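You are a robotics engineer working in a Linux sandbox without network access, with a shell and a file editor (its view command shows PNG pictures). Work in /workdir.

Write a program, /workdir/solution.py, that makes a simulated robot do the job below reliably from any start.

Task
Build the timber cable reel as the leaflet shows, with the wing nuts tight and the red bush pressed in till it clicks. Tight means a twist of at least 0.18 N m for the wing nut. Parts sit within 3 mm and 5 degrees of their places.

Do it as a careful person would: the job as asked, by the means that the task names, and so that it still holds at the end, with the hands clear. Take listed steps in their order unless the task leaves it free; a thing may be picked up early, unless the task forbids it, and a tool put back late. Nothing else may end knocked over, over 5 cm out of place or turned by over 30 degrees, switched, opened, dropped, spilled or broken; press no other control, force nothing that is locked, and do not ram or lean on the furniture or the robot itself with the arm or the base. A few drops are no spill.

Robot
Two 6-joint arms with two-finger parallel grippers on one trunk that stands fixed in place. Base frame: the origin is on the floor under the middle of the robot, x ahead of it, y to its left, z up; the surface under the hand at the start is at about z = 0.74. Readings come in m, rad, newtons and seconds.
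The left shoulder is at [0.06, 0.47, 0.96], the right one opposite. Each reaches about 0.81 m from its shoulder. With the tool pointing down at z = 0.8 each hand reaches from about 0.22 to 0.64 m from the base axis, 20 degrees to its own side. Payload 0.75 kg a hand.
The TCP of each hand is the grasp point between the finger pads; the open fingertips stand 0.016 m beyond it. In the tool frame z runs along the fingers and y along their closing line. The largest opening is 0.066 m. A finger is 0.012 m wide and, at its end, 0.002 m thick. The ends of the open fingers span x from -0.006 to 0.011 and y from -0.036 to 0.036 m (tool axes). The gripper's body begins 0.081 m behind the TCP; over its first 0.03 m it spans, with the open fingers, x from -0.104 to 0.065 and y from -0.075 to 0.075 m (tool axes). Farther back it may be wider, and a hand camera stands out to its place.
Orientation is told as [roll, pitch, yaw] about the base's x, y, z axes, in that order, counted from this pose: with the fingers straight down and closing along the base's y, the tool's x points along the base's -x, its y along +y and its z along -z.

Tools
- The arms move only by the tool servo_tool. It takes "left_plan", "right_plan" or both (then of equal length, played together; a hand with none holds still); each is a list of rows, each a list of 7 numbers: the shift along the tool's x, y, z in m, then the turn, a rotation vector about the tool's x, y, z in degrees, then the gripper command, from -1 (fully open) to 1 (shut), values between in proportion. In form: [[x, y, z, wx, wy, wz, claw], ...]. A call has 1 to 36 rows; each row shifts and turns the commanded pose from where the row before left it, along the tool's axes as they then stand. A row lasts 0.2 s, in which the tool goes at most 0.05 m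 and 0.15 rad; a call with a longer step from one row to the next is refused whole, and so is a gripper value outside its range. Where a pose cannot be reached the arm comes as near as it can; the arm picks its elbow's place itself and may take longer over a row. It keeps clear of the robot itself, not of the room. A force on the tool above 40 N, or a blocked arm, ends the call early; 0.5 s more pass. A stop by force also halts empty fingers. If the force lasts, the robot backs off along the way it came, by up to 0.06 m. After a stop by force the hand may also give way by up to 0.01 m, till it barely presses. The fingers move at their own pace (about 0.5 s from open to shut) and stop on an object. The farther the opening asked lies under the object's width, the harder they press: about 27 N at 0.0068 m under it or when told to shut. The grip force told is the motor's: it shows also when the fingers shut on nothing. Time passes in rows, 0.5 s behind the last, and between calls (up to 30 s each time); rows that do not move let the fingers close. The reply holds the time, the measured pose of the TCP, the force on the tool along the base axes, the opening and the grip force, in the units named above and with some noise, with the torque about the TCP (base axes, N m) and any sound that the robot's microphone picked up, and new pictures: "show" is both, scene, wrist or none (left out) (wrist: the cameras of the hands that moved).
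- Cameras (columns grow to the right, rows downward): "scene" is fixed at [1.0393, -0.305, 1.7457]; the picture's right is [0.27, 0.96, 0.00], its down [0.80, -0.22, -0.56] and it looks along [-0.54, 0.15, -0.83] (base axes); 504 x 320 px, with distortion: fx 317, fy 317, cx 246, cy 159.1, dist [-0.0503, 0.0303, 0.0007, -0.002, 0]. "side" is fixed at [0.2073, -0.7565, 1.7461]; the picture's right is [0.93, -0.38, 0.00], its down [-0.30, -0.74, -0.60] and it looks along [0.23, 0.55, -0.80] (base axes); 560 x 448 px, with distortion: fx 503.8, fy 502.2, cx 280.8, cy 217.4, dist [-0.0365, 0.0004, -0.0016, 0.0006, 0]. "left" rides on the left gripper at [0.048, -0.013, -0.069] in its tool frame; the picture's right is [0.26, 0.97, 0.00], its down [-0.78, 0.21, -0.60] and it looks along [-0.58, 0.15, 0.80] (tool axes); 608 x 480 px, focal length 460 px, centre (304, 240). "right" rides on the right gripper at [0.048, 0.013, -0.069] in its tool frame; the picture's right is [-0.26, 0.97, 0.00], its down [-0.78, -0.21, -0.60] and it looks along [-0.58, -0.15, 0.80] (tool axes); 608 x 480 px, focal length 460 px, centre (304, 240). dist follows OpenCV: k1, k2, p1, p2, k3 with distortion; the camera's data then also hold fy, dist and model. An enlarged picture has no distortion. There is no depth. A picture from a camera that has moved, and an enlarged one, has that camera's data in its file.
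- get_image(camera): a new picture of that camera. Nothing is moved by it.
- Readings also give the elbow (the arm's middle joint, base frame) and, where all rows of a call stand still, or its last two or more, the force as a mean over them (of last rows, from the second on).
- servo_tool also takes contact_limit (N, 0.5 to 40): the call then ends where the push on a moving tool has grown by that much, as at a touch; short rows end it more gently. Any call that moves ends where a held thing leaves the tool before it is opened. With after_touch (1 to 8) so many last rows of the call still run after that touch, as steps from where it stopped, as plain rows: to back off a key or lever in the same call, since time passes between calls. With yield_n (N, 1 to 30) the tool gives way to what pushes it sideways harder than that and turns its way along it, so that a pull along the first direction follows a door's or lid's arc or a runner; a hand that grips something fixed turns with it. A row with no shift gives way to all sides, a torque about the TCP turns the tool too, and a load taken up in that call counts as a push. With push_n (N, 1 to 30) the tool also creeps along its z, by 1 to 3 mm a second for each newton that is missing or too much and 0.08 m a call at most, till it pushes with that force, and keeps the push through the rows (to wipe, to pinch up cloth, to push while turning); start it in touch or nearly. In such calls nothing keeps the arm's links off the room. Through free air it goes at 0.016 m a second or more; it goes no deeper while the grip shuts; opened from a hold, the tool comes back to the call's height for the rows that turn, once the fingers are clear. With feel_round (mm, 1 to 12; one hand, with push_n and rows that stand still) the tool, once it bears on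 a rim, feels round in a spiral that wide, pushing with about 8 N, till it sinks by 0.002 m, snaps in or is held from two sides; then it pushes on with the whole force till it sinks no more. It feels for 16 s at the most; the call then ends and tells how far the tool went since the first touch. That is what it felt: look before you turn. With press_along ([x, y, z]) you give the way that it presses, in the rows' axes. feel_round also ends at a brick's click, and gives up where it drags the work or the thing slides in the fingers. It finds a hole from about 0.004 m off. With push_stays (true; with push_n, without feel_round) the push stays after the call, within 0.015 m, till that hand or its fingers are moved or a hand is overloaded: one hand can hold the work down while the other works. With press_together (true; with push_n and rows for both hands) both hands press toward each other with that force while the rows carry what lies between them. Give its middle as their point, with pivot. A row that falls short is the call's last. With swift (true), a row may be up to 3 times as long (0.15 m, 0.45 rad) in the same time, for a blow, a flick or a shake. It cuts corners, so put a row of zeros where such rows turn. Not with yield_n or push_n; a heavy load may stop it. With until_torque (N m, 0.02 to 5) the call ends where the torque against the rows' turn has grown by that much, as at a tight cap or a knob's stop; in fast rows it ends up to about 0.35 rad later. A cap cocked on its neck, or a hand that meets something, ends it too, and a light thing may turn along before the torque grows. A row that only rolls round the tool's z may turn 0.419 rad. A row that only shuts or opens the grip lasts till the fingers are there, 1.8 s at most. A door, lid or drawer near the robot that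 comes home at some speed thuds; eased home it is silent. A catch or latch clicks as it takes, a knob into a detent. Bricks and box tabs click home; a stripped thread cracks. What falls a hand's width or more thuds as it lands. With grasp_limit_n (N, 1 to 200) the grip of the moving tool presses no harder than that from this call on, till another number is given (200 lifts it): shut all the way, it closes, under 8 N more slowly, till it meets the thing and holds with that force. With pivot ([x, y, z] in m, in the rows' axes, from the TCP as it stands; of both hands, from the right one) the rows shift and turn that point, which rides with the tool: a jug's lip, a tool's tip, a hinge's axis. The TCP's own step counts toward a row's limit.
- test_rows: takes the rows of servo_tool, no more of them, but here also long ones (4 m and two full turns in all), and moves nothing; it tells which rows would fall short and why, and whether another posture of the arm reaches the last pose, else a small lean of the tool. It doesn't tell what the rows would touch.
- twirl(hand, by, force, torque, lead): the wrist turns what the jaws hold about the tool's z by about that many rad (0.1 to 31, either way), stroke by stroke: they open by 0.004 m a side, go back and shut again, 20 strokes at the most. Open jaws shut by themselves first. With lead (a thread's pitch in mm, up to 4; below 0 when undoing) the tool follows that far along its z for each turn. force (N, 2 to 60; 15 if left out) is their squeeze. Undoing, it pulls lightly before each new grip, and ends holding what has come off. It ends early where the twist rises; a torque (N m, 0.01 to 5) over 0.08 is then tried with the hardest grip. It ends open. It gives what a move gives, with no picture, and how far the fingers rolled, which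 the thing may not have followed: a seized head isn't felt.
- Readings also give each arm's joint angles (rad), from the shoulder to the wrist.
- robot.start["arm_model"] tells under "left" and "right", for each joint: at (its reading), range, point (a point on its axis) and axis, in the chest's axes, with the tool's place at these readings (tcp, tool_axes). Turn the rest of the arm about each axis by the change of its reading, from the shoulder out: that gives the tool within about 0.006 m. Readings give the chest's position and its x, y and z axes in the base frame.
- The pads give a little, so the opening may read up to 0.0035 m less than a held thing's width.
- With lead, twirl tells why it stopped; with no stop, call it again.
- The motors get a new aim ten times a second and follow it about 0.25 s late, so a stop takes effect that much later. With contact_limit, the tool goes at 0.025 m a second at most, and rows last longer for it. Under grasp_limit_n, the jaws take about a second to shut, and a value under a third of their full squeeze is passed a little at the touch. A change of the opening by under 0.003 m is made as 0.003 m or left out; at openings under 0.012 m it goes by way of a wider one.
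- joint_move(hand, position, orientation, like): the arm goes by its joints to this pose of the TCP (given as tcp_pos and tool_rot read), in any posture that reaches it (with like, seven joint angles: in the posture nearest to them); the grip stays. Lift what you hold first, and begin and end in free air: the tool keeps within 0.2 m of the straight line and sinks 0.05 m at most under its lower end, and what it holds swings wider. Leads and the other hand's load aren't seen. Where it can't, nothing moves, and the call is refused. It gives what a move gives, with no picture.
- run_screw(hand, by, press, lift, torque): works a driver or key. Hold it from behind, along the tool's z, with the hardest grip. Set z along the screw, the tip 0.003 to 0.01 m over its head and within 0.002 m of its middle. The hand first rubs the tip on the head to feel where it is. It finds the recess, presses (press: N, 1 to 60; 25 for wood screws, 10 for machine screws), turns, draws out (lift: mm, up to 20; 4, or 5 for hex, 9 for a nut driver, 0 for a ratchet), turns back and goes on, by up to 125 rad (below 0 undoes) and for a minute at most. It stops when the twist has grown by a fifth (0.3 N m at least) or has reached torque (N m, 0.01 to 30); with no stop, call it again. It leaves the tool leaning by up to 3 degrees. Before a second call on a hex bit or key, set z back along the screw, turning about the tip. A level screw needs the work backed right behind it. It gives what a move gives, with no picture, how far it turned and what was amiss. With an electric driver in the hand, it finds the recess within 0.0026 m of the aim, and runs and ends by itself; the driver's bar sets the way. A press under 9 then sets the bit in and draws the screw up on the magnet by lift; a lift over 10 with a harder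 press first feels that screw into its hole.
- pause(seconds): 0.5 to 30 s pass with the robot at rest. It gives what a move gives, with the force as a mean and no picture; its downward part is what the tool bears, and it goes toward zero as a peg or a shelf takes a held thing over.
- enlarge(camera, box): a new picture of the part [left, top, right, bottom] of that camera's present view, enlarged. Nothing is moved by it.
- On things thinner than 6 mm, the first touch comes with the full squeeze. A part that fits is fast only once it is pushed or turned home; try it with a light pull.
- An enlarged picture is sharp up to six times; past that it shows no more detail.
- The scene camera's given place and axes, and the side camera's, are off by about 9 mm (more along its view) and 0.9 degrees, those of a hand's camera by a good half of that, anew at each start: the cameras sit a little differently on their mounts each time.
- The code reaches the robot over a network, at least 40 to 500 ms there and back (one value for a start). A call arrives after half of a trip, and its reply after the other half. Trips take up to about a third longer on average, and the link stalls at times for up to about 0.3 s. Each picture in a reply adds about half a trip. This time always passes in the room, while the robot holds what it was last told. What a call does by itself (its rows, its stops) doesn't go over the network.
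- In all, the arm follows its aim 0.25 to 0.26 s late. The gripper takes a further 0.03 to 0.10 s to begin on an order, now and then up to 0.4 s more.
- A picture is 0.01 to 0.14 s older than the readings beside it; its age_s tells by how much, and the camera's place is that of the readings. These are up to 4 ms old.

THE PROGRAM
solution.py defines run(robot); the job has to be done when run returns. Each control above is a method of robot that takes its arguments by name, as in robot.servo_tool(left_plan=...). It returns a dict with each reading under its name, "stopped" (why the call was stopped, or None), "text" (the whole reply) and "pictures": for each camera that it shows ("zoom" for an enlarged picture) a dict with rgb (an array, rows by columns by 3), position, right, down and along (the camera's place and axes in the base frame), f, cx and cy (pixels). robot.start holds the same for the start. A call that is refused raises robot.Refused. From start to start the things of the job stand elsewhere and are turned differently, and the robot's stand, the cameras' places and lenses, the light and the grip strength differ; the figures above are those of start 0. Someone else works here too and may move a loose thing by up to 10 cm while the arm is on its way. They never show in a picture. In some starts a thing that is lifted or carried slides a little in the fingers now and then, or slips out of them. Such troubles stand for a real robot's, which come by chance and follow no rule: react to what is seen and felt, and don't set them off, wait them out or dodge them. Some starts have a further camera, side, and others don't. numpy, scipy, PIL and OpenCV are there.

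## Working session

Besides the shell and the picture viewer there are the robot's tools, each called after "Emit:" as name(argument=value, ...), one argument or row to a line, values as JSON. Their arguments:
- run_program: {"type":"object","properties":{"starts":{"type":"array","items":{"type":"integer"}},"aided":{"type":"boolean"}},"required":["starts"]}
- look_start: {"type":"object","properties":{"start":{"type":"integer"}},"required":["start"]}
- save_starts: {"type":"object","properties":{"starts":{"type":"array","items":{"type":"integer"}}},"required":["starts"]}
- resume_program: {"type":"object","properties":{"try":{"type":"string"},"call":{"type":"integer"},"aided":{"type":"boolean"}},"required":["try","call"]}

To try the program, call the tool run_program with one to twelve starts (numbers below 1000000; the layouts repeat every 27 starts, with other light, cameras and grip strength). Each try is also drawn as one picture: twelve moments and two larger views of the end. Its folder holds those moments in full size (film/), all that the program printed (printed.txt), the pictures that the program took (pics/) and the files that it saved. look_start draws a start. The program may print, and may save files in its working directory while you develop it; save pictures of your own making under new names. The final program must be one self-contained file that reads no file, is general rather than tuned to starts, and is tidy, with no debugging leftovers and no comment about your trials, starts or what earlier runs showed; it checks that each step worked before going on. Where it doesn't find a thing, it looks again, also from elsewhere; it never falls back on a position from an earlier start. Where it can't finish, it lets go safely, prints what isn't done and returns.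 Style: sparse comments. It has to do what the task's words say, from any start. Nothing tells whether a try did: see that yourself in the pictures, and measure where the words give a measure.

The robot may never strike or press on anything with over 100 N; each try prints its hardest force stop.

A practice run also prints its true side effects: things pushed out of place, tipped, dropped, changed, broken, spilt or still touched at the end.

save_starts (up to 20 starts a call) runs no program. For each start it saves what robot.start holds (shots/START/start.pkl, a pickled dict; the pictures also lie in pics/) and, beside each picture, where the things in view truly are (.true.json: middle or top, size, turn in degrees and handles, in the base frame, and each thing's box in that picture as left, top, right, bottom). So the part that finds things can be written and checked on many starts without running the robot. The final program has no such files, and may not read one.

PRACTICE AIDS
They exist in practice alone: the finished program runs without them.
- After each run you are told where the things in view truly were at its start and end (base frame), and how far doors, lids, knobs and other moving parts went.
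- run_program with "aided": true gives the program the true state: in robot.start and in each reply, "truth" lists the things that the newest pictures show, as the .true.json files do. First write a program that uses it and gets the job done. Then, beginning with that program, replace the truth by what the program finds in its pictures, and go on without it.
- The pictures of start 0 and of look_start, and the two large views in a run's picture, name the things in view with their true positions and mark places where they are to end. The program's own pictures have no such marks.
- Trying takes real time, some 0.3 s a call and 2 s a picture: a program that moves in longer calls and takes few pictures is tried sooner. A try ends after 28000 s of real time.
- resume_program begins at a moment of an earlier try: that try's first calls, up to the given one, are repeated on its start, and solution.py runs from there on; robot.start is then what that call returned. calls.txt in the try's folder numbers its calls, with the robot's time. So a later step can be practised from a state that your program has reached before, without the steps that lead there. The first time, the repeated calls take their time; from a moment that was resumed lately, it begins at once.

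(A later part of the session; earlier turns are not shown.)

```bash
cd /workdir; ls; wc -l src/*; cat mk.sh; cat src/a_math.py src/b_arm.py
```

```text
__pycache__
dev
keep
mk.sh
mont.py
pics
runs
shots
solution.py
src
start0
top.py
v
   123 src/a_math.py
   327 src/b_arm.py
   290 src/c_vision.py
   233 src/d_parts.py
   111 src/e_calib.py
   244 src/f_site.py
   367 src/g_hands.py
   229 src/h_survey.py
   453 src/i_job.py
    98 src/x_dev.py
    19 src/y_exp.py
  2494 total
#!/bin/sh
cd /workdir; cat src/[a-w]_*.py "$@" > solution.py; python3 -m py_compile solution.py
"""Builds the timber cable reel: tube, eight staves, upper flange, washers, wing nuts, red bush."""
import contextlib
import copy
import functools
import itertools

import cv2
import numpy as np
from scipy.optimize import least_squares
from scipy.spatial import ConvexHull

cv2.setNumThreads(1)
MM = 0.001
DEG = np.pi / 180
BENCH = 0.74
X, Y, Z = np.eye(3)


class Trouble(Exception):
    """A step did not work out."""


# ---------------------------------------------------------------- poses

def unit(v):
    return v / (np.linalg.norm(v, axis=-1, keepdims=True) + 1e-12)


def norm(v):
    return float(np.linalg.norm(v))


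def first(pair):
    return pair[0]


def wrap(a, period=2 * np.pi):
    return (a + period / 2) % period - period / 2


def heading(a):
    return np.array([np.cos(a), np.sin(a), 0.0])


def bearing(v):
    return float(np.arctan2(v[1], v[0]))


def rot(v):
    return cv2.Rodrigues(np.asarray(v, float))[0]


def rotvec(R):
    v = 0.5 * np.array([R[2, 1] - R[1, 2], R[0, 2] - R[2, 0], R[1, 0] - R[0, 1]])
    s, c = norm(v), (R[0, 0] + R[1, 1] + R[2, 2] - 1) / 2
    if s < 1e-6:
        return v if c > 0 else cv2.Rodrigues(np.ascontiguousarray(R[:3, :3]))[0].ravel()
    return v * np.arctan2(s, c) / s


def swing(a, b):
    """The least rotation that takes direction a to direction b."""
    v = np.cross(a, b)
    return rot(unit(v) * np.arctan2(norm(v), a @ b))


def pose(p=(0, 0, 0), R=None):
    T = np.eye(4)
    T[:3, 3] = p
    if R is not None:
        T[:3, :3] = R
    return T


def flat(x, y, z, yaw=0.0):
    return pose((x, y, z), rot(Z * yaw))


def inv(T):
    return pose(-T[:3, :3].T @ T[:3, 3], T[:3, :3].T)


def put(T, P):
    return np.asarray(P, float) @ T[:3, :3].T + T[:3, 3]


def at(T):
    return T[:3, 3].copy()


def yaw_of(T):
    return bearing(T[:3, 0])


def lean_of(T):
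    return float(np.arccos(np.clip(T[2, 2], -1, 1)))


def moved(T, v):
    return pose(v) @ T


def nudge(T, d):
    """T shifted by d[:3] and turned about its own origin by d[3:], both along the outer axes."""
    return pose(T[:3, 3] + d[:3], rot(d[3:]) @ T[:3, :3])


def gap(A, B):
    """The nudge that takes B to A."""
    return np.r_[A[:3, 3] - B[:3, 3], rotvec(A[:3, :3] @ B[:3, :3].T)]


def levelled(T):
    return pose(at(T), swing(T[:3, 2], Z) @ T[:3, :3])


def skew(v):
    return np.array([[0, -v[2], v[1]], [v[2], 0, -v[0]], [-v[1], v[0], 0]])


def downward(yaw, pitch=0.0):
    """Tool axes with the camera looking toward yaw, the fingers leaning that way by pitch."""
    return rot(Z * yaw) @ rot(-Y * pitch) @ np.diag([-1.0, 1.0, -1.0])


# ---------------------------------------------------------------- arms

WRIST_TO_TOOL = np.array([[0.0, 0, 1], [0, 1, 0], [-1, 0, 0]])
OPENING, TIP, PAD = 66 * MM, 15.7 * MM, 4 * MM
# Half the band in which friction holds each joint against its command, in rad; the shoulder's grows with its load.
STICTION = np.array([2.6, 2.0, 4.8, 4.0, 4.5, 4.2]) * 1e-3
SHOULDER, ROLL = np.eye(6)[[1, 5]]
# How far off a joint ends once it has been moved.
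SCATTER = np.array([1.2, 2.6, 1.8, 2.0, 2.0, 2.0]) * 1e-3


class Arm:
    """One arm: its kinematics, the error of its readings and its moves. Poses are true poses."""

    def __init__(self, robot, side):
        self.robot, self.side, self.reply = robot, side, robot.start
        model = robot.start['arm_model'][side]
        joints = [0, 1, 3, 4, 5, 6]
        points = np.array(model['point'] + [model['tcp']])
        self.mirror = 1 if side == 'right' else -1
        self.signs = np.array([self.mirror, 1, 1, self.mirror, 1, self.mirror])
        self.base = points[1] + robot.start['chest position']
        self.links = [norm(points[b] - points[a]) for a, b in ((1, 3), (3, 5), (5, 7))]
        upper = points[3] - points[1]
        self.rest = np.arctan2(upper[2], upper[:2] @ unit(points[5, :2] - points[1, :2])) + model['at'][1]
        self.limits = np.array(model['range'])[joints]
        self.error = np.zeros(16)
        self.load = 0.0
        self.slack = np.zeros(6)
        self.opening = OPENING
        self.doubt = 61
        self.looked = None
        self.parked = self.clicked = False
        self.part = self.grasp = self.held = None
        self.read(robot.start)
        self.lens = inv(self.chain(self.q)[0]) @ camera_pose(robot.start['pictures'][side])

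    def chain(self, q):
        """Tool pose, joint axes and points on them, for the arm without errors."""
        turn = rot(Z * q[0])
        lift = self.rest - q[1]
        elbow = self.base + turn @ np.array([np.cos(lift), 0, np.sin(lift)]) * self.links[0]
        fore = turn @ rot(Y * (q[1] + q[2] - np.pi / 2))
        wrist = elbow + fore[:, 0] * self.links[1]
        hand = fore @ rot(X * q[3]) @ rot(Y * q[4])
        T = pose(wrist + hand[:, 0] * self.links[2], hand @ rot(X * q[5]) @ WRIST_TO_TOOL)
        axes = np.array([Z, turn[:, 1], turn[:, 1], fore[:, 0], hand[:, 1], hand[:, 0]])
        return T, axes, np.array([self.base, self.base, elbow, wrist, wrist, wrist])

    def place_wrist(self, azimuth, out, up, pointing):
        """The first five joints for a wrist place and a finger direction, or None."""
        a, b, _ = self.links
        span = np.hypot(out, up)
        if not 0.12 < span < a + b - 1e-4:
            return None
        lift = np.arctan2(up, out) + np.arccos((a * a + span * span - b * b) / (2 * a * span))
        pitch = np.arctan2(up - a * np.sin(lift), out - a * np.cos(lift))
        d = (rot(Z * azimuth) @ rot(-Y * pitch)).T @ pointing
        shoulder = self.rest - lift
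        return np.array([azimuth, shoulder, np.pi / 2 - shoulder - pitch,
                         np.arctan2(d[1], -d[2]), np.arccos(np.clip(d[0], -1, 1)), 0.0])

    def unchain(self, T):
        w = at(T) - T[:3, 2] * self.links[2] - self.base
        q = self.place_wrist(bearing(w), np.hypot(w[0], w[1]), w[2], T[:3, 2])
        if q is not None:
            x = self.chain(q)[0][:3, :3].T @ T[:3, 0]
            q[5] = np.arctan2(x[1], x[0])
        return q

    def torques(self, q, load):
        """Gravity's torque on each joint, from rough link masses."""
        T, axes, points = self.chain(q)
        places = np.array([(points[1] + points[2]) / 2, (points[2] + points[3]) / 2, put(T, (0, 0, -0.115)), at(T)])
        weights = np.array([7.8, 6.9, 8.8, load]) * (np.arange(6)[:, None] <= [1, 2, 4, 4])
        arms = weights @ places - weights.sum(1)[:, None] * points
        return axes[:, 1] * arms[:, 0] - axes[:, 0] * arms[:, 1]

    def bend(self, q, load=None):
        """True joint angles less the read ones."""
        give = np.r_[0, self.error[12:16], 0]
        return self.error[:6] + give * (self.torques(q, self.load if load is None else load) - [0, 6, 3.5, 0, 0, 0])

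    def true(self, q, load=None):
        return self.chain(q + self.bend(q, load))[0]

    def mount(self):
        return self.lens @ pose(self.error[6:9], rot(self.error[9:12]))

    def solve(self, T, spare=0.0):
        """Joint readings at which the tool truly is at T, or None."""
        aim = self.unchain(T)
        if aim is None:
            return None
        q = aim - self.bend(aim - self.bend(aim))
        room = np.minimum(q - self.limits[:, 0], self.limits[:, 1] - q)
        straight = np.pi / 2 - self.rest
        if room.min() < 0.08 + spare or q[2] < straight + 0.2 + spare or q[4] < 0.2 + spare or abs(q[3]) > 2.0:
            return None
        return q

    def read(self, reply):
        self.reply = reply
        angles = np.array(reply[self.side + '_joint angles'])[[0, 1, 3, 4, 5, 6]] * self.signs
        roll, pitch, yaw = reply[self.side + '_tool_rot']
        T = pose(reply[self.side + '_tcp_pos'], rot(Z * yaw) @ rot(Y * pitch) @ rot(X * roll) @ downward(0))
        q = self.unchain(T)
        self.q = q if q is not None and np.abs(q - angles).max() < 0.02 else angles

    @property
    def tool(self):
        return self.true(self.q)

    @property
    def width(self):
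        return self.reply[self.side + '_width']

    @property
    def twist(self):
        return self.reply[self.side + '_wrist_torque'][2]

    def send(self, rows, aim=None, **options):
        """Runs rows that take the joints' command to aim, or leave it. False if they ended early."""
        claw = float(np.clip(1 - 2 * self.opening / OPENING, -1, 1))
        rows = [[float(v) for v in row] + [claw] for row in rows]
        aim = self.q + self.slack if aim is None else aim
        self.parked = False
        self.read(self.robot.servo_tool(**{self.side + '_plan': rows}, **options))
        heard = self.reply['text'].partition('heard:')[2].partition('\n')[0]
        if heard: log('  HEARD', heard)
        self.clicked |= 'snap' in heard or 'click' in heard
        stopped = self.reply['stopped'] or 'out of reach' in self.reply['text']
        self.slack = np.zeros(6) if stopped else aim - self.q
        return not stopped

    def follow(self, path, rest=0, show=None, bearing_on=False, lead=1, **options):
        """Runs through joint readings, leading each joint by its friction. False if it ended early."""
        path = list(path)
        band = lead * (STICTION + SHOULDER * 0.0017 * abs(self.torques(path[-1], self.load)[1]))
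        while path:
            last, slack, rows = self.q, np.clip(self.slack, -band, band), []
            T = self.chain(last + self.slack)[0]
            while path and len(rows) < 30:
                q = path.pop(0)
                slack = np.where(np.abs(q - last) > 4e-4, np.sign(q - last) * band, slack)
                U = self.chain(q + slack)[0]
                d = gap(inv(T) @ U, np.eye(4))
                count = int(max(norm(d[:3]) / 0.049, norm(d[3:]) / 0.148)) + 1
                rows += [np.r_[rot(-d[3:] * k / count) @ d[:3], d[3:] / DEG] / count for k in range(count)]
                T, last = U, q
            rows += [np.zeros(6)] * (0 if path else rest)
            if not self.send(rows, last + slack, **options, **({'show': show} if show and not path else {})):
                return False
            if lead and not bearing_on:
                self.slack = np.clip(self.slack, -band, band)
        return True

    def arc(self, start, goal):
        """Joint readings from start to goal, with the wrist going round the shoulder."""
        ends = []
        for q in (start, goal):
            T, _, points = self.chain(q)
            w = points[3] - self.base
            ends.append(np.r_[q[0], w @ heading(q[0]), w[2], rot(-Z * q[0]) @ T[:3, 2], q[5] + q[3] * np.cos(q[4])])
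        d = ends[1] - ends[0]
        shift = norm(at(self.chain(goal)[0]) - at(self.chain(start)[0]))
        path = []
        for t in eased(max(shift / 0.038, abs(d[0]) / 0.085, np.hypot(norm(d[3:6]), d[6] - d[0]) / 0.125))[:-1]:
            s = ends[0] + t * d
            pointing = unit(s[3:6])
            up = s[2] + self.links[2] * (s[5] - pointing[2])
            q = self.place_wrist(s[0], min(s[1], np.sqrt(0.603 ** 2 - up ** 2)), up, rot(Z * s[0]) @ pointing)
            q[5] = s[6] - q[3] * np.cos(q[4])
            path.append(np.clip(q, self.limits[:, 0] + 0.06, self.limits[:, 1] - 0.06))
        return path + [goal]

    def line(self, start, goal, step=0.025):
        """Joint readings along the straight way between two poses."""
        d = gap(goal, start)
        path = [self.solve(nudge(start, d * t), -0.06) for t in eased(max(norm(d[:3]) / step, norm(d[3:]) / 0.11))]
        if any(q is None for q in path) or np.abs(np.diff(path + path[-1:], axis=0)).max() > 1.0:
            raise Trouble('the %s hand cannot go straight there' % self.side)
        return path

    def glide(self, goal, step=0.025, **options):
        return self.follow(self.line(self.tool, goal, step), **options)

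    def raised(self, T, height):
        """T lifted to that height, and drawn in as far as the arm's reach asks."""
        inward = -heading(bearing(at(T) - self.base))
        for pull in np.arange(0, 0.2, 0.01):
            U = moved(T, Z * max(height - T[2, 3], 0) + inward * pull)
            if self.solve(U, -0.04) is not None:
                return U
        raise Trouble('the %s hand cannot rise there' % self.side)

    def rise(self, T, height):
        """Joint readings from T up to that height."""
        steps = eased((height - T[2, 3]) / 0.035) if height > T[2, 3] + 0.003 else []
        return [self.solve(self.raised(T, T[2, 3] + t * (height - T[2, 3])), -0.06) for t in steps]

    def across(self, start, goal):
        """Like arc, but by way of an upright hand where the wrist would pass through straight."""
        path = self.arc(start, goal)
        if min(q[4] for q in path) < min(start[4], goal[4], 0.3) - 0.03:
            middle = self.chain(path[len(path) // 2])[0]
            upright = self.raised(pose(at(middle), swing(middle[:3, 2], -Z) @ middle[:3, :3]), 0)
            via = self.solve(upright, -0.06)
            path = self.arc(start, via) + self.arc(via, goal)
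        return path

    def viewpoint(self, target, R, distance, row=120):
        """The pose with axes R that has the target in that picture row, so far from the camera."""
        return pose(target - R @ put(self.mount(), unit(np.array([0, (row - 240) / 460, 1])) * distance), R)

    def jacobian(self, q, point):
        _, axes, places = self.chain(q + self.bend(q))
        return np.vstack([np.cross(axes, put(self.true(q), point) - places).T, axes.T])

    def dipped(self, point, z):
        """The joints as they are, but with the shoulder turned till that point of the tool is at z."""
        q = self.q
        for _ in range(2):
            q = q + SHOULDER * (z - put(self.true(q), point)[2]) / self.jacobian(q, point)[2, 1]
        return q

    def settle(self, goal, point=(PAD, 0, 0.01), within=0.7 * MM, upright=None, tries=6):
        """Moves as few joints as will do, till that point of the tool is at its goal.

        Without upright, the point is only lined up, so that the shoulder alone will lower it to the goal."""
        weights = 1 / np.array([within, within, upright or 1, 0.02, 0.02, 0.025])
        for attempt in range(tries + 1):
            q = self.q if upright else self.dipped(point, put(goal, point)[2])
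            miss = weights * gap(goal @ pose(point), self.true(q) @ pose(point))
            if norm(miss) < 1 + 0.1 * attempt or attempt == tries:
                log('  settle', attempt, miss / weights * 1e3, round((self.tool[2, 3] - goal[2, 3]) * 1e3, 1))
                return
            J = self.jacobian(q, point)
            J = (J if upright else J - np.outer(J[:, 1], J[2] / J[2, 1])) * weights[:, None]
            choices = []
            for moving in itertools.product((0, 1), repeat=6):
                step = np.linalg.solve((J * moving).T @ (J * moving) + 300 * np.eye(6), (J * moving).T @ miss)
                choices.append((norm(miss - J @ step) ** 2 + norm(J * moving * SCATTER) ** 2, step))
            step = min(choices[1:], key=first)[1]
            if not upright and put(self.true(self.q + step), point)[2] < put(goal, point)[2] + 1.5 * MM:
                step -= SHOULDER * 0.006
            self.follow([self.q + step])

    def poise(self, goal, point, height):
        """The pose from which the shoulder alone lowers that point of the tool by height to its goal."""
        q = self.solve(goal, -0.06)
        if q is None:
            raise Trouble('the %s hand does not reach there' % self.side)
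        return self.true(q + SHOULDER * height / self.jacobian(q, point)[2, 1])

    def line_up(self, goal, point):
        """Brings that point of the tool to just above its goal."""
        above = self.poise(goal, point, 6 * MM)
        self.follow(self.line(self.tool, moved(above, Z * 5 * MM), 0.012) + [self.solve(above, -0.06)])
        self.settle(goal, point)

    def dip(self, point, z, beyond, step=4 * MM):
        """Lowers that point to z by the shoulder alone, and gives its height once it is there or borne."""
        start = self.q
        for extra in np.arange(0, beyond + 1e-6, step):
            aim = self.dipped(point, z - extra)
            self.follow([start + SHOULDER * (aim - start)], bearing_on=True)
            height = put(self.tool, point)[2]
            if height < z + 1.5 * MM:
                break
        log('  dip', extra * 1e3, round((height - z) * 1e3, 1))
        return height

    def borne_down(self, q, beyond):
        """The joints led past q by that much, so that the tool pushes straight down."""
        lever = self.jacobian(q, np.zeros(3))[2]
        push = np.array([0, lever[1], 0.6 * lever[2], 0, 0, 0])
        return q - push * beyond / (push @ lever)

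    def press(self, goal, beyond, step=0.008):
        """Goes to the goal and bears down; gives how far above the goal the tool stays."""
        path = self.line(self.tool, goal, step)
        self.follow(path + [self.borne_down(path[-1], beyond)], bearing_on=True)
        return self.tool[2, 3] - goal[2, 3]

    def touch_down(self, goal):
        """Goes down to the goal and on, till something bears the tool."""
        self.glide(moved(goal, Z * 2 * MM), 0.008)
        start = self.q
        for beyond in np.arange(3, 20, 4) * MM:
            aim = self.dipped(np.zeros(3), goal[2, 3] - beyond)
            self.follow([start + SHOULDER * (aim - start)], bearing_on=True)
            if self.tool[2, 3] - goal[2, 3] + beyond > 3.5 * MM:
                break
        log('  touch', beyond * 1e3, gap(self.tool, goal) * 1e3)
        return self.tool[2, 3] - goal[2, 3]

    def roll(self, angle, pace=0.4, **options):
        """Turns the last joint alone, by pace a row. False if it ended early."""
        count = int(abs(angle) / pace) + 1
        return self.send([ROLL * angle / DEG / count] * count, self.q + self.slack + ROLL * angle, **options)

    def grip(self, opening):
        """Sets the fingers, with any push taken off the arm."""
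        self.opening = opening
        self.follow([self.q], rest=2, lead=0)

    def look(self):
        """A picture taken at rest."""
        if self.side not in self.reply['pictures'] or self.looked is self.reply:
            self.send([np.zeros(6)], show='wrist')
        self.looked = self.reply
        return View(self.reply['pictures'][self.side], self)


def eased(rows):
    """Shares of a way that takes that many rows at full pace, with a gentle start and end."""
    n = int(rows + 1.7) if rows > 0.3 else 1
    pace = np.minimum(np.minimum(np.arange(n) + 1, n - np.arange(n) - 0.3) / 2, 1)
    return np.cumsum(pace) / pace.sum()


def camera_pose(picture):
    u, _, v = np.linalg.svd(np.stack([picture['right'], picture['down'], picture['along']], 1))
    return pose(picture['position'], u @ v)
```

```bash
cd /workdir; cat src/c_vision.py src/d_parts.py
```

```text
# ---------------------------------------------------------------- seeing

class Shape:
    """A part as edge samples, round sides and convex solids, in its own frame."""

    def __init__(self, step):
        self.step, self.points, self.along = step, np.zeros((0, 3)), np.zeros((0, 3))
        self.facing, self.rounds, self.solids, self.hulls = np.zeros((0, 3)), [], [], []

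    def add(self, points, along, facing=None):
        """With facing (outward, upward), the samples show only from that side."""
        self.points, self.along = np.vstack([self.points, points]), np.vstack([self.along, along])
        self.facing = np.vstack([self.facing, facing[0] * np.cross(along, Z) + facing[1] * Z if facing else 0 * along])
        return self

    def line(self, a, b, step=None, facing=None):
        a, b = np.array(a, float), np.array(b, float)
        n = int(norm(b - a) / (step or self.step)) + 1
        return self.add(a + (b - a) * ((np.arange(n) + 0.5) / n)[:, None], np.tile(unit(b - a), (n, 1)), facing)

    def loop(self, corners, step=None, facing=None):
        for a, b in zip(corners, np.roll(corners, -1, 0)):
            self.line(a, b, step, facing)
        return self

    def ring(self, r, z, centre=(0, 0, 0), step=None, facing=None):
        points = polygon(r, z, max(10, int(2 * np.pi * r / (step or self.step))))
        return self.add(points + centre, unit(np.cross(Z, points)), facing)

    def solid(self, corners):
        planes = np.unique(np.round(ConvexHull(corners).equations, 7), axis=0)
        middle = np.mean(corners, axis=0)
        self.solids.append((planes, middle, np.linalg.norm(corners - middle, axis=1).max()))
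        return self.bulk(corners)

    def bulk(self, corners):
        """A convex piece that is in the hand's way but hides no edges."""
        self.hulls.append(np.asarray(corners))
        return self

    def drum(self, r, low, high, centre=(0, 0, 0), sides=True):
        if sides:
            self.rounds.append((r, low, high, np.array(centre, float)))
        return self.solid(cylinder(r, low, high) + centre)

    def edges(self, eye):
        """The samples that the part itself does not hide from eye."""
        front = ((eye - self.points) * self.facing).sum(1) >= 0
        points, along = [self.points[front]], [self.along[front]]
        for r, low, high, centre in self.rounds:
            span = norm((eye - centre)[:2])
            if span > 1.2 * r:
                n = int((high - low) / self.step) + 2
                heights = np.outer(low + (high - low) * (np.arange(n) + 0.5) / n, Z)
                for side in (-1, 1):
                    points.append(centre + r * heading(bearing(eye - centre) + side * np.arccos(r / span)) + heights)
                    along.append(np.tile(Z, (n, 1)))
        points, along = np.vstack(points), np.vstack(along)
        seen = ~self.hides(eye, points, -0.15 * MM)
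        return points[seen], along[seen]

    def hides(self, eye, points, margin):
        hidden, rays = np.zeros(len(points), bool), points - eye
        directions = unit(rays)
        for planes, middle, radius in self.solids:
            near = np.flatnonzero((directions @ (middle - eye)) ** 2 > norm(middle - eye) ** 2 - (radius + 0.003) ** 2)
            if len(near):
                slope = rays[near] @ planes[:, :3].T + 1e-12
                t = (margin - planes[:, 3] - planes[:, :3] @ eye) / slope
                enter, leave = np.where(slope < 0, t, 0).max(1), np.where(slope > 0, t, 1).min(1)
                hidden[near] |= enter < np.minimum(leave, 1)
        return hidden


def polygon(r, z, n, phase=0.0):
    a = phase + np.arange(n) * 2 * np.pi / n
    return np.stack([r * np.cos(a), r * np.sin(a), np.full(n, z)], 1)


def cylinder(r, low, high):
    return np.vstack([polygon(r, z, 24 if r < 0.05 else 48) for z in (low, high)])


def box(xs, ys, zs):
    return np.array([(x, y, z) for x in xs for y in ys for z in zs]) * MM


def sample(image, uv):
    flat_uv = np.asarray(uv, np.float32).reshape(-1, 2)
    n = len(flat_uv)
    grid = np.vstack([flat_uv, np.zeros((1024 - n % 1024, 2), np.float32)]).reshape(-1, 1024, 2)
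    values = cv2.remap(image, grid, None, cv2.INTER_LINEAR, borderMode=cv2.BORDER_REPLICATE)
    return values.reshape((-1,) + image.shape[2:])[:n].reshape(np.shape(uv)[:-1] + image.shape[2:])


def blur(image, sigma):
    return cv2.GaussianBlur(image.astype(np.float32), (0, 0), sigma)


class View:
    """A picture with the pose of its camera."""

    def __init__(self, picture, arm=None):
        self.rgb, self.f, self.arm, self.wide = picture['rgb'], picture['f'], arm, False
        self.centre = np.array([picture['cx'], picture['cy']]) - 0.5
        self.size = np.array(self.rgb.shape[1::-1])
        self.open, self.grains, self.hues = self.inside(), {}, {}
        if arm is None:
            self.camera = camera_pose(picture)
            K = np.array([[self.f, 0, self.centre[0]], [0, self.f, self.centre[1]], [0, 0, 1]])
            lens = K.copy()
            lens[1, 1] = picture.get('fy', self.f)
            self.rgb = cv2.undistort(self.rgb, lens, np.array(picture.get('dist', np.zeros(5))), None, K)
        else:
            self.q, self.load, self.width = arm.q, arm.load, arm.width
            self.refresh()

    def inside(self):
        return np.pad(np.ones(self.size[::-1] - 6, np.float32), 3)

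    def soft(self):
        return blur(np.sqrt(self.rgb.astype(np.float32)), 0.7)

    def shed(self):
        """Frees the memory of what can be worked out again."""
        vars(self).pop('soft', None)
        self.grains, self.hues = {}, {}

    def refresh(self):
        """Places the camera by the arm's newest calibration, and masks the fingers."""
        self.tool = self.arm.true(self.q, self.load)
        self.camera = self.tool @ self.arm.mount()
        mask = np.zeros(self.rgb.shape[:2], np.uint8)
        for corners in fingers(FINGER_SHADE, self.width):
            cv2.fillConvexPoly(mask, cv2.convexHull(self.project(put(self.tool, corners)).astype(np.int32)), 1)
        self.open = self.inside() * (1 - cv2.dilate(mask, np.ones((self.arm.doubt,) * 2, np.uint8)))

    @property
    def eye(self):
        return at(self.camera)

    def project(self, points):
        p = (points - self.eye) @ self.camera[:3, :3]
        return p[..., :2] / np.maximum(p[..., 2:], 0.004) * self.f + self.centre

    def ray(self, uv):
        d = (np.asarray(uv, float) - self.centre) / self.f
        return np.concatenate([d, np.ones(d.shape[:-1] + (1,))], -1) @ self.camera[:3, :3].T

    def on_level(self, uv, z):
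        d = self.ray(uv)
        return self.eye + d * ((z - self.eye[2]) / np.minimum(d[..., 2:], -1e-3))

    def shows(self, points, others=()):
        points = np.asarray(points, float)
        seen = sample(self.open, np.clip(self.project(points), -5, 2000)) > 0.5
        for shape, T in others:
            seen &= ~shape.hides(put(inv(T), self.eye), put(inv(T), points.reshape(-1, 3)), 0.7 * MM).reshape(seen.shape)
        return seen

    def edges(self, shape, T, others=()):
        """The part's edge samples that this picture should show."""
        points, along = shape.edges(put(inv(T), self.eye))
        seen = self.shows(put(T, points), others)
        return points[seen], along[seen]

    def across(self, points, along):
        uv = self.project(points)
        t = unit(self.project(points + along * 1e-4) - uv)
        return uv, np.stack([t[..., 1], -t[..., 0]], -1)

    def search(self, uv, normals, reach):
        """Offset and strength of the best edge along each normal."""
        step = 0.5 if reach < 8 else 1.0
        offsets = np.arange(-reach - 2 * step, reach + 2.01 * step, step)
        spots = uv[:, None] + offsets[:, None] * normals[:, None]
        side = 1.2 * np.stack([-normals[:, 1], normals[:, 0]], 1)[:, None]
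        profile = sample(self.soft, np.stack([spots - side, spots, spots + side])).mean(0)
        g = np.linalg.norm(profile[:, 2:] - profile[:, :-2], axis=2) / (2 * step)
        offsets = offsets[2:-2]
        peaks = (g[:, 1:-1] >= g[:, 2:]) & (g[:, 1:-1] > g[:, :-2])
        score = peaks * np.minimum(g[:, 1:-1], 1.2) * np.exp(-0.5 * (offsets / (0.8 * reach)) ** 2)
        best, rows = score.argmax(1), np.arange(len(uv))
        a, b, c = g[rows, best], g[rows, best + 1], g[rows, best + 2]
        fine = np.clip(0.5 * (a - c) / np.minimum(a - 2 * b + c, -1e-6), -1, 1)
        return offsets[best] + fine * step, b * (score.max(1) > 0)

    def grain(self, sigma):
        """Edge directions with their angle doubled, strong and faint edges weighing nearly alike."""
        if sigma not in self.grains:
            soft = blur(self.soft, 0.7)
            gx, gy = (cv2.Sobel(soft, cv2.CV_32F, *d, scale=0.125) for d in ((1, 0), (0, 1)))
            field = np.stack([(gx * gx - gy * gy).sum(2), 2 * (gx * gy).sum(2)], -1)
            field *= (self.open / (np.linalg.norm(field, axis=2) + 0.025))[..., None]
            self.grains[sigma] = blur(field, sigma) * max(1.0, sigma / 1.5) ** 0.5
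        return self.grains[sigma]

    def scan(self, shape, T, shifts, sigma, others=(), most=150):
        """Summed agreement of the part's edges with the picture at each shift, and their number."""
        points, along = shape.edges(put(inv(T), self.eye))
        points, along = put(T, points), along @ T[:3, :3].T
        keep = np.ones(len(points), bool)
        for other, U in others:
            keep &= ~other.hides(put(inv(U), self.eye), put(inv(U), points), 0.0)
        stride = keep.sum() // most + 1
        points, along = points[keep][::stride], along[keep][::stride]
        if not len(points):
            return np.zeros(len(shifts)), np.zeros(len(shifts))
        n = self.across(points, along)[1]
        wanted = np.stack([n[:, 0] ** 2 - n[:, 1] ** 2, 2 * n[:, 0] * n[:, 1]], 1)
        uv = np.clip(self.project(points + shifts[:, None]), -5, 2000)
        seen = sample(self.open, uv)
        return ((sample(self.grain(sigma), uv) * wanted).sum(2) * seen).sum(1), seen.sum(1) + 0.15 * len(points)

    def hue(self, name):
        """Where the picture has the colour of wood or of brightly lit wood, or is red or blue."""
        if not self.hues:
            r, g, b = np.moveaxis(blur(self.rgb, 1.0), 2, 0)
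            total = r + g + b + 30
            self.hues = {'wood': ((r - b) / total > np.where(r > 215, 0.085, 0.12)) & (g > 0.56 * r) & (g > 1.15 * b),
                         'pale': (r > 160) & (r > 1.15 * b) & (g > 1.14 * b),
                         'red': ((r - g) / total > 0.24) & (g - b < 0.25 * (r - g)),
                         'blue': ((b - r) / total > 0.17) & ((b - g) / total > 0.11)}
        return self.hues[name] * self.open


class Fit:
    """A part's pose found from its edges: T, how many samples were in view and the share that agree."""

    def __init__(self, views, shape, T, spread, reaches=(6, 3, 2), others=(), axes=None, prior=None, pivot=(0, 0, 0),
                 blunt=1):
        prior = T if prior is None else prior
        about = np.block([[np.eye(3), -skew(prior[:3, :3] @ pivot)], [np.zeros((3, 3)), np.eye(3)]])
        weigh = np.diag(1 / np.array(spread)) @ np.kron(np.eye(2), np.eye(3) if axes is None else axes.T)
        middle, weighed = pose(pivot), weigh @ about
        self.seen, self.share = 0, 0.0
        for reach in reaches:
            pairs = []
            for view in views:
                points, along = view.edges(shape, T, others)
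                if len(points):
                    uv, normals = view.across(put(T, points), along @ T[:3, :3].T)
                    offset, strength = view.search(uv, normals, reach)
                    trust = strength ** 4 / (strength ** 4 + 0.2 ** 4)
                    pairs.append((view, points, uv + offset[:, None] * normals, normals, trust))
            if not pairs:
                break
            trust = np.concatenate([pair[4] for pair in pairs])
            for scale in (reach / 2, reach / 4, max(reach / 6, 0.45)):
                J, miss = (np.concatenate(part) for part in zip(*[self.linearise(T, *pair[:4]) for pair in pairs]))
                weights = trust / (1 + (miss / scale) ** 2) ** 2 / max(scale, 0.7 * blunt) ** 2
                pull = J.T @ (weights * miss) + weighed.T @ weigh @ gap(prior @ middle, T @ middle)
                T = nudge(T, np.linalg.solve(J.T @ (J * weights[:, None]) + weighed.T @ weighed, pull))
            self.seen = len(miss)
            self.share = float(np.mean(trust * (np.abs(miss) < 1.0)))
        self.T = T

    @staticmethod
    def linearise(T, view, points, found, normals):
        points = put(T, points)
        p = (points - view.eye) @ view.camera[:3, :3]
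        xy = p[:, :2] / p[:, 2:]
        g = np.c_[normals, -(normals * xy).sum(1)] * (view.f / p[:, 2:]) @ view.camera[:3, :3].T
        return np.c_[g, np.cross(points - at(T), g)], ((found - xy * view.f - view.centre) * normals).sum(1)


def ranged(T, prior, point, eye, spread, axes=np.eye(3)):
    """T slid along the line of sight toward the prior, since size tells the range only roughly."""
    sight, off = unit(put(T, point) - eye), put(T, point) - put(prior, point)
    a, b = sight @ axes / spread, off @ axes / spread
    return moved(T, sight * np.clip(-(a @ b) / (a @ a + (2.2 * MM) ** -2), -4 * MM, 4 * MM))


def square(reach, step):
    side = np.arange(-round(reach / step), round(reach / step) + 1) * step
    return np.stack(np.broadcast_arrays(side[:, None], side, 0.0), -1).reshape(-1, 3)


def best_pose(views, shape, poses, shifts, sigma, others=()):
    """The score and pose, of all poses under all shifts, whose edges agree best with the pictures."""
    best = -1.0, poses[0]
    for T in poses:
        total, count = np.sum([view.scan(shape, T, shifts, sigma, others) for view in views], axis=0)
        score = total / np.maximum(count, 1)
        if score.max() > best[0]:
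            best = float(score.max()), moved(T, shifts[score.argmax()])
    return best


# ---------------------------------------------------------------- the hand

HALF_TIP = 4.8 * MM
KNUCKLE = np.array([(-32, 0, -45), (-32, 11, -45), (21, 3, -45), (21, 28, -45)]) * MM
FINGER = np.vstack([box((-0.85, 8.7), (0, 1.65), (15.7,)), KNUCKLE])
FINGER_SHADE = np.vstack([FINGER, KNUCKLE - Z * 17 * MM])


def fingers(points, width):
    return [(points + Y * width / 2) * (1, side, 1) for side in (-1, 1)]


def skin(corners, step):
    """Points on the faces of a convex body."""
    found = []
    for a, b, c in corners[ConvexHull(corners).simplices]:
        n = int(max(norm(b - a), norm(c - a), norm(c - b)) / step * 1.5) + 1
        found += [a + (b - a) * i / n + (c - a) * j / n for i in range(n + 1) for j in range(n + 1 - i)]
    found = np.vstack([corners, found])
    return found[np.union1d(np.arange(len(corners)), np.unique(np.round(found / step), axis=0, return_index=True)[1])]


def finger_edges():
    """The outline of the open fingers' ends, as their own camera sees it."""
    shape = Shape(2 * MM)
    ends = np.array([(9, 1.65, 15.7), (15.15, 14.4, -14.3), (-1, 0, 15.7), (-11.15, 2.67, -14.3), (9, 0, 15.7)]) * MM
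    for points in fingers(ends, OPENING):
        shape.line(points[0], points[1]).line(points[2], points[3]).line(points[2], points[4], 1 * MM)
    return shape, np.vstack(fingers(ends[[2, 4]], OPENING))


FINGER_EDGES, FINGER_TIPS = finger_edges()
FINGER_SKIN = skin(FINGER, 4 * MM)
PALM_SKIN = np.vstack([skin(piece, 12 * MM) for piece in (
    box((-27, 17), (-75, 75), (-75, -105)), box((38, 64), (-36, 36), (-68, -100)),
    box((-112, -30), (-30, 30), (-96, -145)), cylinder(42 * MM, -0.24, -0.1))])
KNUCKLE_SKIN = skin(box((-28, 21), (0, 24), (-45, -75)), 10 * MM)


class Grasp:
    """The tool's pose on a part, with the pads on contact and the fingertips bite beyond it.

    In a sure hold the opening reads no more than give under the width."""

    def __init__(self, contact, closing, pointing, width, bite, room=6 * MM, cost=0.0, aside=0.0, give=4.7 * MM):
        R = np.stack([np.cross(closing, pointing), closing, pointing], 1)
        self.T = pose(contact - R @ (PAD + aside, 0, TIP - bite), R)
        self.contact, self.width, self.cost, self.give = np.asarray(contact, float), width, cost, give
        self.opening = min(width + 2 * room, OPENING)
        self.tilt = float(np.arccos(np.clip(-pointing[2], -1, 1)))


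def low_grasp(contact, closing, down, tilt, width, depth, **more):
    """A leaning grasp whose lowest fingertip corner is that deep under the contact."""
    s, c, off = abs(np.sin(tilt)), np.cos(tilt), HALF_TIP * max(1 - abs(tilt) / 0.7, 0)
    return Grasp(contact, closing, rot(closing * tilt) @ down, width, depth * c - off * s,
                 aside=np.sign(tilt) * (off * c + depth * s - HALF_TIP), **more)


def fan(closings, tilts):
    """Closing and pointing directions, leaning from straight down about the closing line."""
    return [(n, rot(n * tilt * DEG) @ -Z, tilt * DEG) for n in closings for tilt in tilts]


AROUND = [heading(a) for a in np.arange(0, 360, 30) * DEG]


# ---------------------------------------------------------------- the parts (origins at their feet)

PLY, FLOOR, ROD_TOP = 16 * MM, 7 * MM, 126 * MM
DECK = 114 * MM
RIM_RADIUS = 120.25 * MM
THREAD, PITCH, SPIGOT = 6.7 * MM, 1.25 * MM, 7.5 * MM
RODS = polygon(56 * MM, 0, 4, np.pi / 4)


class Rest:
    """A way to lie on a flat top, with the outline seen from above at that level."""

    def __init__(self, T, level, outlines, span=0, step=15, play=None, rocks=((0, 0, 0),)):
        self.T, self.level, self.yaws = T, level, np.arange(0, span or 1, step) * DEG
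        self.play, self.rocks = np.array(play or ((-12, -6, 0, 6, 12) if span else (0,))) * DEG, np.array(rocks) * DEG
        self.extent = float(np.linalg.norm(outlines[0][:, :2], axis=1).max())
        self.outline = Shape(max(1.2 * MM, self.extent / 30))
        for corners in outlines:
            self.outline.loop(corners * (1, 1, 0))


class Kind:
    def __init__(self, name, count, shape, colour, weight, rests, grasps, is_round=False, close_up=None):
        self.name, self.count, self.shape, self.colour, self.weight = name, count, shape, colour, weight
        self.rests, self.grasps, self.is_round, self.close_up = rests, grasps, is_round, close_up or shape
        corners = np.vstack(shape.hulls)
        self.middle = (corners.min(0) + corners.max(0)) / 2
        self.radius = float(np.linalg.norm(corners - self.middle, axis=1).max())
        self.skin = np.vstack([skin(hull, max(8 * MM, self.radius / 6)) for hull in shape.hulls])


def annulus(outer, inner):
    return [polygon(outer, 0, 24), polygon(inner, 0, 16)[::-1]]


def oblong(length, width):
    return [np.array([(1, 1, 0), (-1, 1, 0), (-1, -1, 0), (1, -1, 0)]) * (length, width, 0) / 2]


def octagon(apothem, z):
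    return polygon(apothem / np.cos(np.pi / 8), z, 8)


def rod_end(shape, rod, low, top):
    return shape.ring(2.8 * MM, top, rod, 1.2 * MM).drum(3.9 * MM, low, top - 3 * MM, rod).bulk(
        cylinder(4 * MM, low, top) + rod)


def lower_flange():
    shape = Shape(7 * MM).ring(RIM_RADIUS, PLY, step=4 * MM).ring(83.3 * MM, PLY).loop(octagon(61.9 * MM, PLY))
    shape.ring(81.4 * MM, 13.8 * MM, facing=(-1, 0.7)).ring(81.4 * MM, FLOOR, facing=(-1, -0.15))
    shape.loop(octagon(63.8 * MM, 13.8 * MM), facing=(1, 0.7)).loop(octagon(63.8 * MM, FLOOR), facing=(1, -0.15))
    shape.ring(14.5 * MM, PLY, step=4 * MM).ring(10.4 * MM, FLOOR, step=4 * MM, facing=(-1, 0))
    for rod in RODS:
        rod_end(shape, rod, 99 * MM, ROD_TOP).drum(3.9 * MM, PLY, 99 * MM, rod, sides=False)
    return shape.bulk(cylinder(RIM_RADIUS, 0, PLY))


def upper_flange():
    shape = Shape(3 * MM).ring(RIM_RADIUS, PLY, step=5 * MM).ring(RIM_RADIUS, 0.3 * MM, step=8 * MM, facing=(1, -0.1))
    shape.ring(20 * MM, 31.6 * MM).ring(13.25 * MM, 31.6 * MM).ring(20 * MM, PLY, facing=(1, -0.1))
    arrow = np.array([(-24, 99.8), (8, 99.8), (8, 105), (26, 97), (8, 89), (8, 94.2), (-24, 94.2)])
    for k, rod in enumerate(RODS):
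        shape.ring(4.6 * MM, PLY, rod, 1.5 * MM)
        shape.loop(put(flat(0, 0, PLY, k * np.pi / 2), np.c_[arrow, np.zeros(7)] * MM), 6 * MM)
    shape.drum(20 * MM, PLY, 31.6 * MM).drum(RIM_RADIUS, 0, PLY, sides=False)
    grasps = [Grasp(Z * 25 * MM, n, a, 40 * MM, 6.5 * MM - 5 * MM * abs(tilt), 9 * MM)
              for n, a, tilt in fan(AROUND, (0, -15, 15, 30))]
    rest = Rest(np.eye(4), PLY, [polygon(RIM_RADIUS, 0, 48)], play=range(-45, 45, 3))
    return Kind('upper flange', 1, shape, 'wood', 3.5, [rest], grasps)


def tube():
    length = 114 * MM
    shape = Shape(5 * MM).drum(12.9 * MM, 0, length).ring(12.9 * MM, 0.7 * MM, step=3 * MM, facing=(1, -0.1))
    for z, up in ((length, 1), (0, -1)):
        shape.ring(12.2 * MM, z, step=2 * MM, facing=(0, up)).ring(10.4 * MM, z, step=2 * MM, facing=(0, up))
    rests = [Rest(np.eye(4), length, [polygon(10 * MM, 0, 24)[::-1]]),
             Rest(pose((-length / 2, 0, 13 * MM), rot(Y * np.pi / 2)), 13 * MM, oblong(length, 24 * MM), 180, 5)]
    grasps = [Grasp(Z * (length - 12 * MM), n, a, 26 * MM, 8 * MM, 8 * MM)
              for n, a, _ in fan(AROUND, (0, -15, 15, -30, 30, -45, 45, -60, 60, -75, 75))]
    return Kind('tube', 1, shape, 'steel', 1.0, rests, grasps, True)


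def stave_profile(inset, z):
    a = np.linspace(-1, 1, 9) * np.arcsin((30.4 * MM - 1.2 * inset) / (81.5 * MM - inset))
    back = [heading(b) * (81.5 * MM - inset) - X * 73.05 * MM for b in a]
    face = [np.array([inset - 8.45 * MM, side * (26.05 * MM - 0.67 * inset), 0]) for side in (1, -1)]
    return np.array(back + face) + Z * z


def stave():
    """Its x points out of the reel, through the rounded back."""
    top, shoulder, foot = stave_profile(0.65 * MM, 0.1), stave_profile(0, 98.4 * MM), stave_profile(0, 1.2 * MM)
    shape = Shape(4 * MM).loop(top, 2.5 * MM, (-1, -0.45)).loop(shoulder, 2.5 * MM, (1, 0.45))
    close_up = Shape(2 * MM).loop(top, 1.5 * MM).loop(shoulder, 1.2 * MM, (1, 0.45))
    for version in (shape, close_up):
        version.loop(foot, facing=(1, 0)).solid(np.vstack([top, shoulder, stave_profile(0, 0)]))
        for k in (0, 8, 9, 10):
            version.line(foot[k], shoulder[k])
    rests = [Rest(np.eye(4), 99 * MM, [shoulder], 360, 10)]
    for side, level, width in ((-1, 10.5 * MM, 60 * MM), (1, 16 * MM, 52 * MM)):
        T = pose((-side * 0.05, 0, 8.1 * MM), rot(Y * side * np.pi / 2))
        rests.append(Rest(T, level, oblong(0.1, width), 180, 5))
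    # Leaning forward, the hand's camera sees the stave's foot.
    grasps = [Grasp(Z * 89 * MM, n, a, 16.2 * MM, 7 * MM, cost=1.2 * (tilt <= 0))
              for n, a, tilt in fan((X, -X), range(-75, 76, 15))]
    grasps += [Grasp((2 * MM, 0, 80 * MM), n, a, 59.7 * MM, 3 * MM, cost=1.5)
               for n, a, tilt in fan((Y, -Y), range(-90, 91, 15)) if abs(tilt) > 0.7]
    return Kind('stave', 8, shape, 'wood', 0.4, rests, grasps, close_up=close_up)


def washer():
    shape = Shape(1.5 * MM).ring(11.7 * MM, 4 * MM).ring(5.15 * MM, 4 * MM).drum(12 * MM, 0, 4 * MM, sides=False)
    shape.ring(12 * MM, 0.3 * MM, step=3 * MM, facing=(1, -0.1))
    grasps = [low_grasp(Z * 2 * MM, n, -Z, tilt, 24 * MM, 2 * MM, give=2.9 * MM)
              for n, _, tilt in fan(AROUND, (0, -15, 15, -30, 30, 40))]
    return Kind('washer', 4, shape, 'steel', 0.1, [Rest(np.eye(4), 4 * MM, annulus(11.7 * MM, 5.15 * MM))], grasps, True)


def wing_nut():
    """Its x runs along the wings."""
    wing = np.array([(7.7, 2.7), (14, 7), (17, 14), (16, 20), (12.4, 21), (5.8, 10)]) * MM
    shape = Shape(1.6 * MM).ring(7.9 * MM, 0.5 * MM).ring(7.9 * MM, 9.5 * MM).drum(7.9 * MM, 0, 10 * MM)
    shape.ring(5.1 * MM, 10 * MM, facing=(0, 1)).ring(5.1 * MM, 0, facing=(0, -1))
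    for side in (-1, 1):
        faces = [np.c_[side * wing[:, 0], np.full(6, y), wing[:, 1]] for y in (-1.75 * MM, 1.75 * MM)]
        shape.solid(np.vstack(faces))
        for face in faces:
            for a, b in zip(face, face[1:]):
                shape.line(a, b)
    half = np.c_[np.vstack([(7.9 * MM, 0), wing]) - (0, 10.5 * MM), np.zeros(7)]
    lying = pose((0, -10.5 * MM, 8 * MM), rot(-X * np.pi / 2))
    rests = [Rest(np.eye(4), 10 * MM, annulus(7.7 * MM, 5.1 * MM), 180, play=range(-90, 90, 6)),
             Rest(lying, 10 * MM, [np.vstack([half, half[::-1] * (-1, 1, 1)])], 360, 15,
                  rocks=[Z * roll for roll in range(-20, 21, 10)] + [X * -30])]
    grasps = [Grasp(Z * 14.5 * MM, n, a, 34 * MM, bite * MM, 5 * MM, cost, give=2 * MM)
              for bite, cost in ((4.5, 0), (1.5, 1)) for n, a, _ in fan((X, -X), range(-135, 136, 15))]
    # A lying nut that is hard to get at is taken by the barrel's ends, or slantwise.
    holds = [((0, -4.5, 5), Z, 10, 3.5, 1.5)]
    for hand in (-1, 1):
        holds += [((4 * hand, 0, 10), unit(Z + 1.11 * hand * X), 31, 4, 1.8), ((0, -4, 5), unit(Z + 1.5 * hand * X), 17.5, 2.5, 3)]
    grasps += [low_grasp(np.array(contact) * MM, side * n, Y, tilt * DEG, width * MM, depth * MM, room=5 * MM, cost=cost)
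               for contact, n, width, depth, cost in holds for side in (-1, 1) for tilt in range(-45, 46, 15)]
    grasps += [Grasp(Z * 6 * MM, n, -Z, 16 * MM, 4 * MM, aside=-2 * MM) for n in (Y, -Y)]
    return Kind('wing nut', 4, shape, 'steel', 0.1, rests, grasps)


def bush():
    top = 14.5 * MM
    shape = Shape(2.5 * MM).ring(19.2 * MM, top).ring(10 * MM, top, facing=(0, 1)).drum(19.2 * MM, 7.5 * MM, top)
    shape.ring(19.2 * MM, 7.5 * MM, facing=(1, -0.1)).drum(12.8 * MM, 0, 7.5 * MM, sides=False)
    grasps = [Grasp(Z * 11.5 * MM, n, a, 38.4 * MM, 3 * MM, 7 * MM) for n, a, _ in fan(AROUND, (0, -15, 15, -30, 30, 45))]
    return Kind('bush', 1, shape, 'red', 0.1, [Rest(np.eye(4), top, annulus(19.2 * MM, 10 * MM))], grasps, True)


RIM = Shape(5 * MM).ring(RIM_RADIUS, PLY)
OUTLINE = Shape(5 * MM).ring(RIM_RADIUS, PLY, facing=(-1, 0)).ring(RIM_RADIUS, 0.5 * MM, facing=(1, 0))
LOWER = lower_flange()
KINDS = TUBE, STAVE, UPPER, WASHER, NUT, BUSH = tube(), stave(), upper_flange(), washer(), wing_nut(), bush()
SMALL = WASHER, NUT, BUSH
BY_BARREL = NUT.grasps[-2:]
ON_COLLAR = [Grasp(Z * 14.5 * MM, n, -Z, 27 * MM, 0, 0) for n in AROUND]
BY_WINGS = Grasp(Z * 14.5 * MM, X, -Z, 34 * MM, 6.5 * MM, 5 * MM, aside=-PAD)
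```

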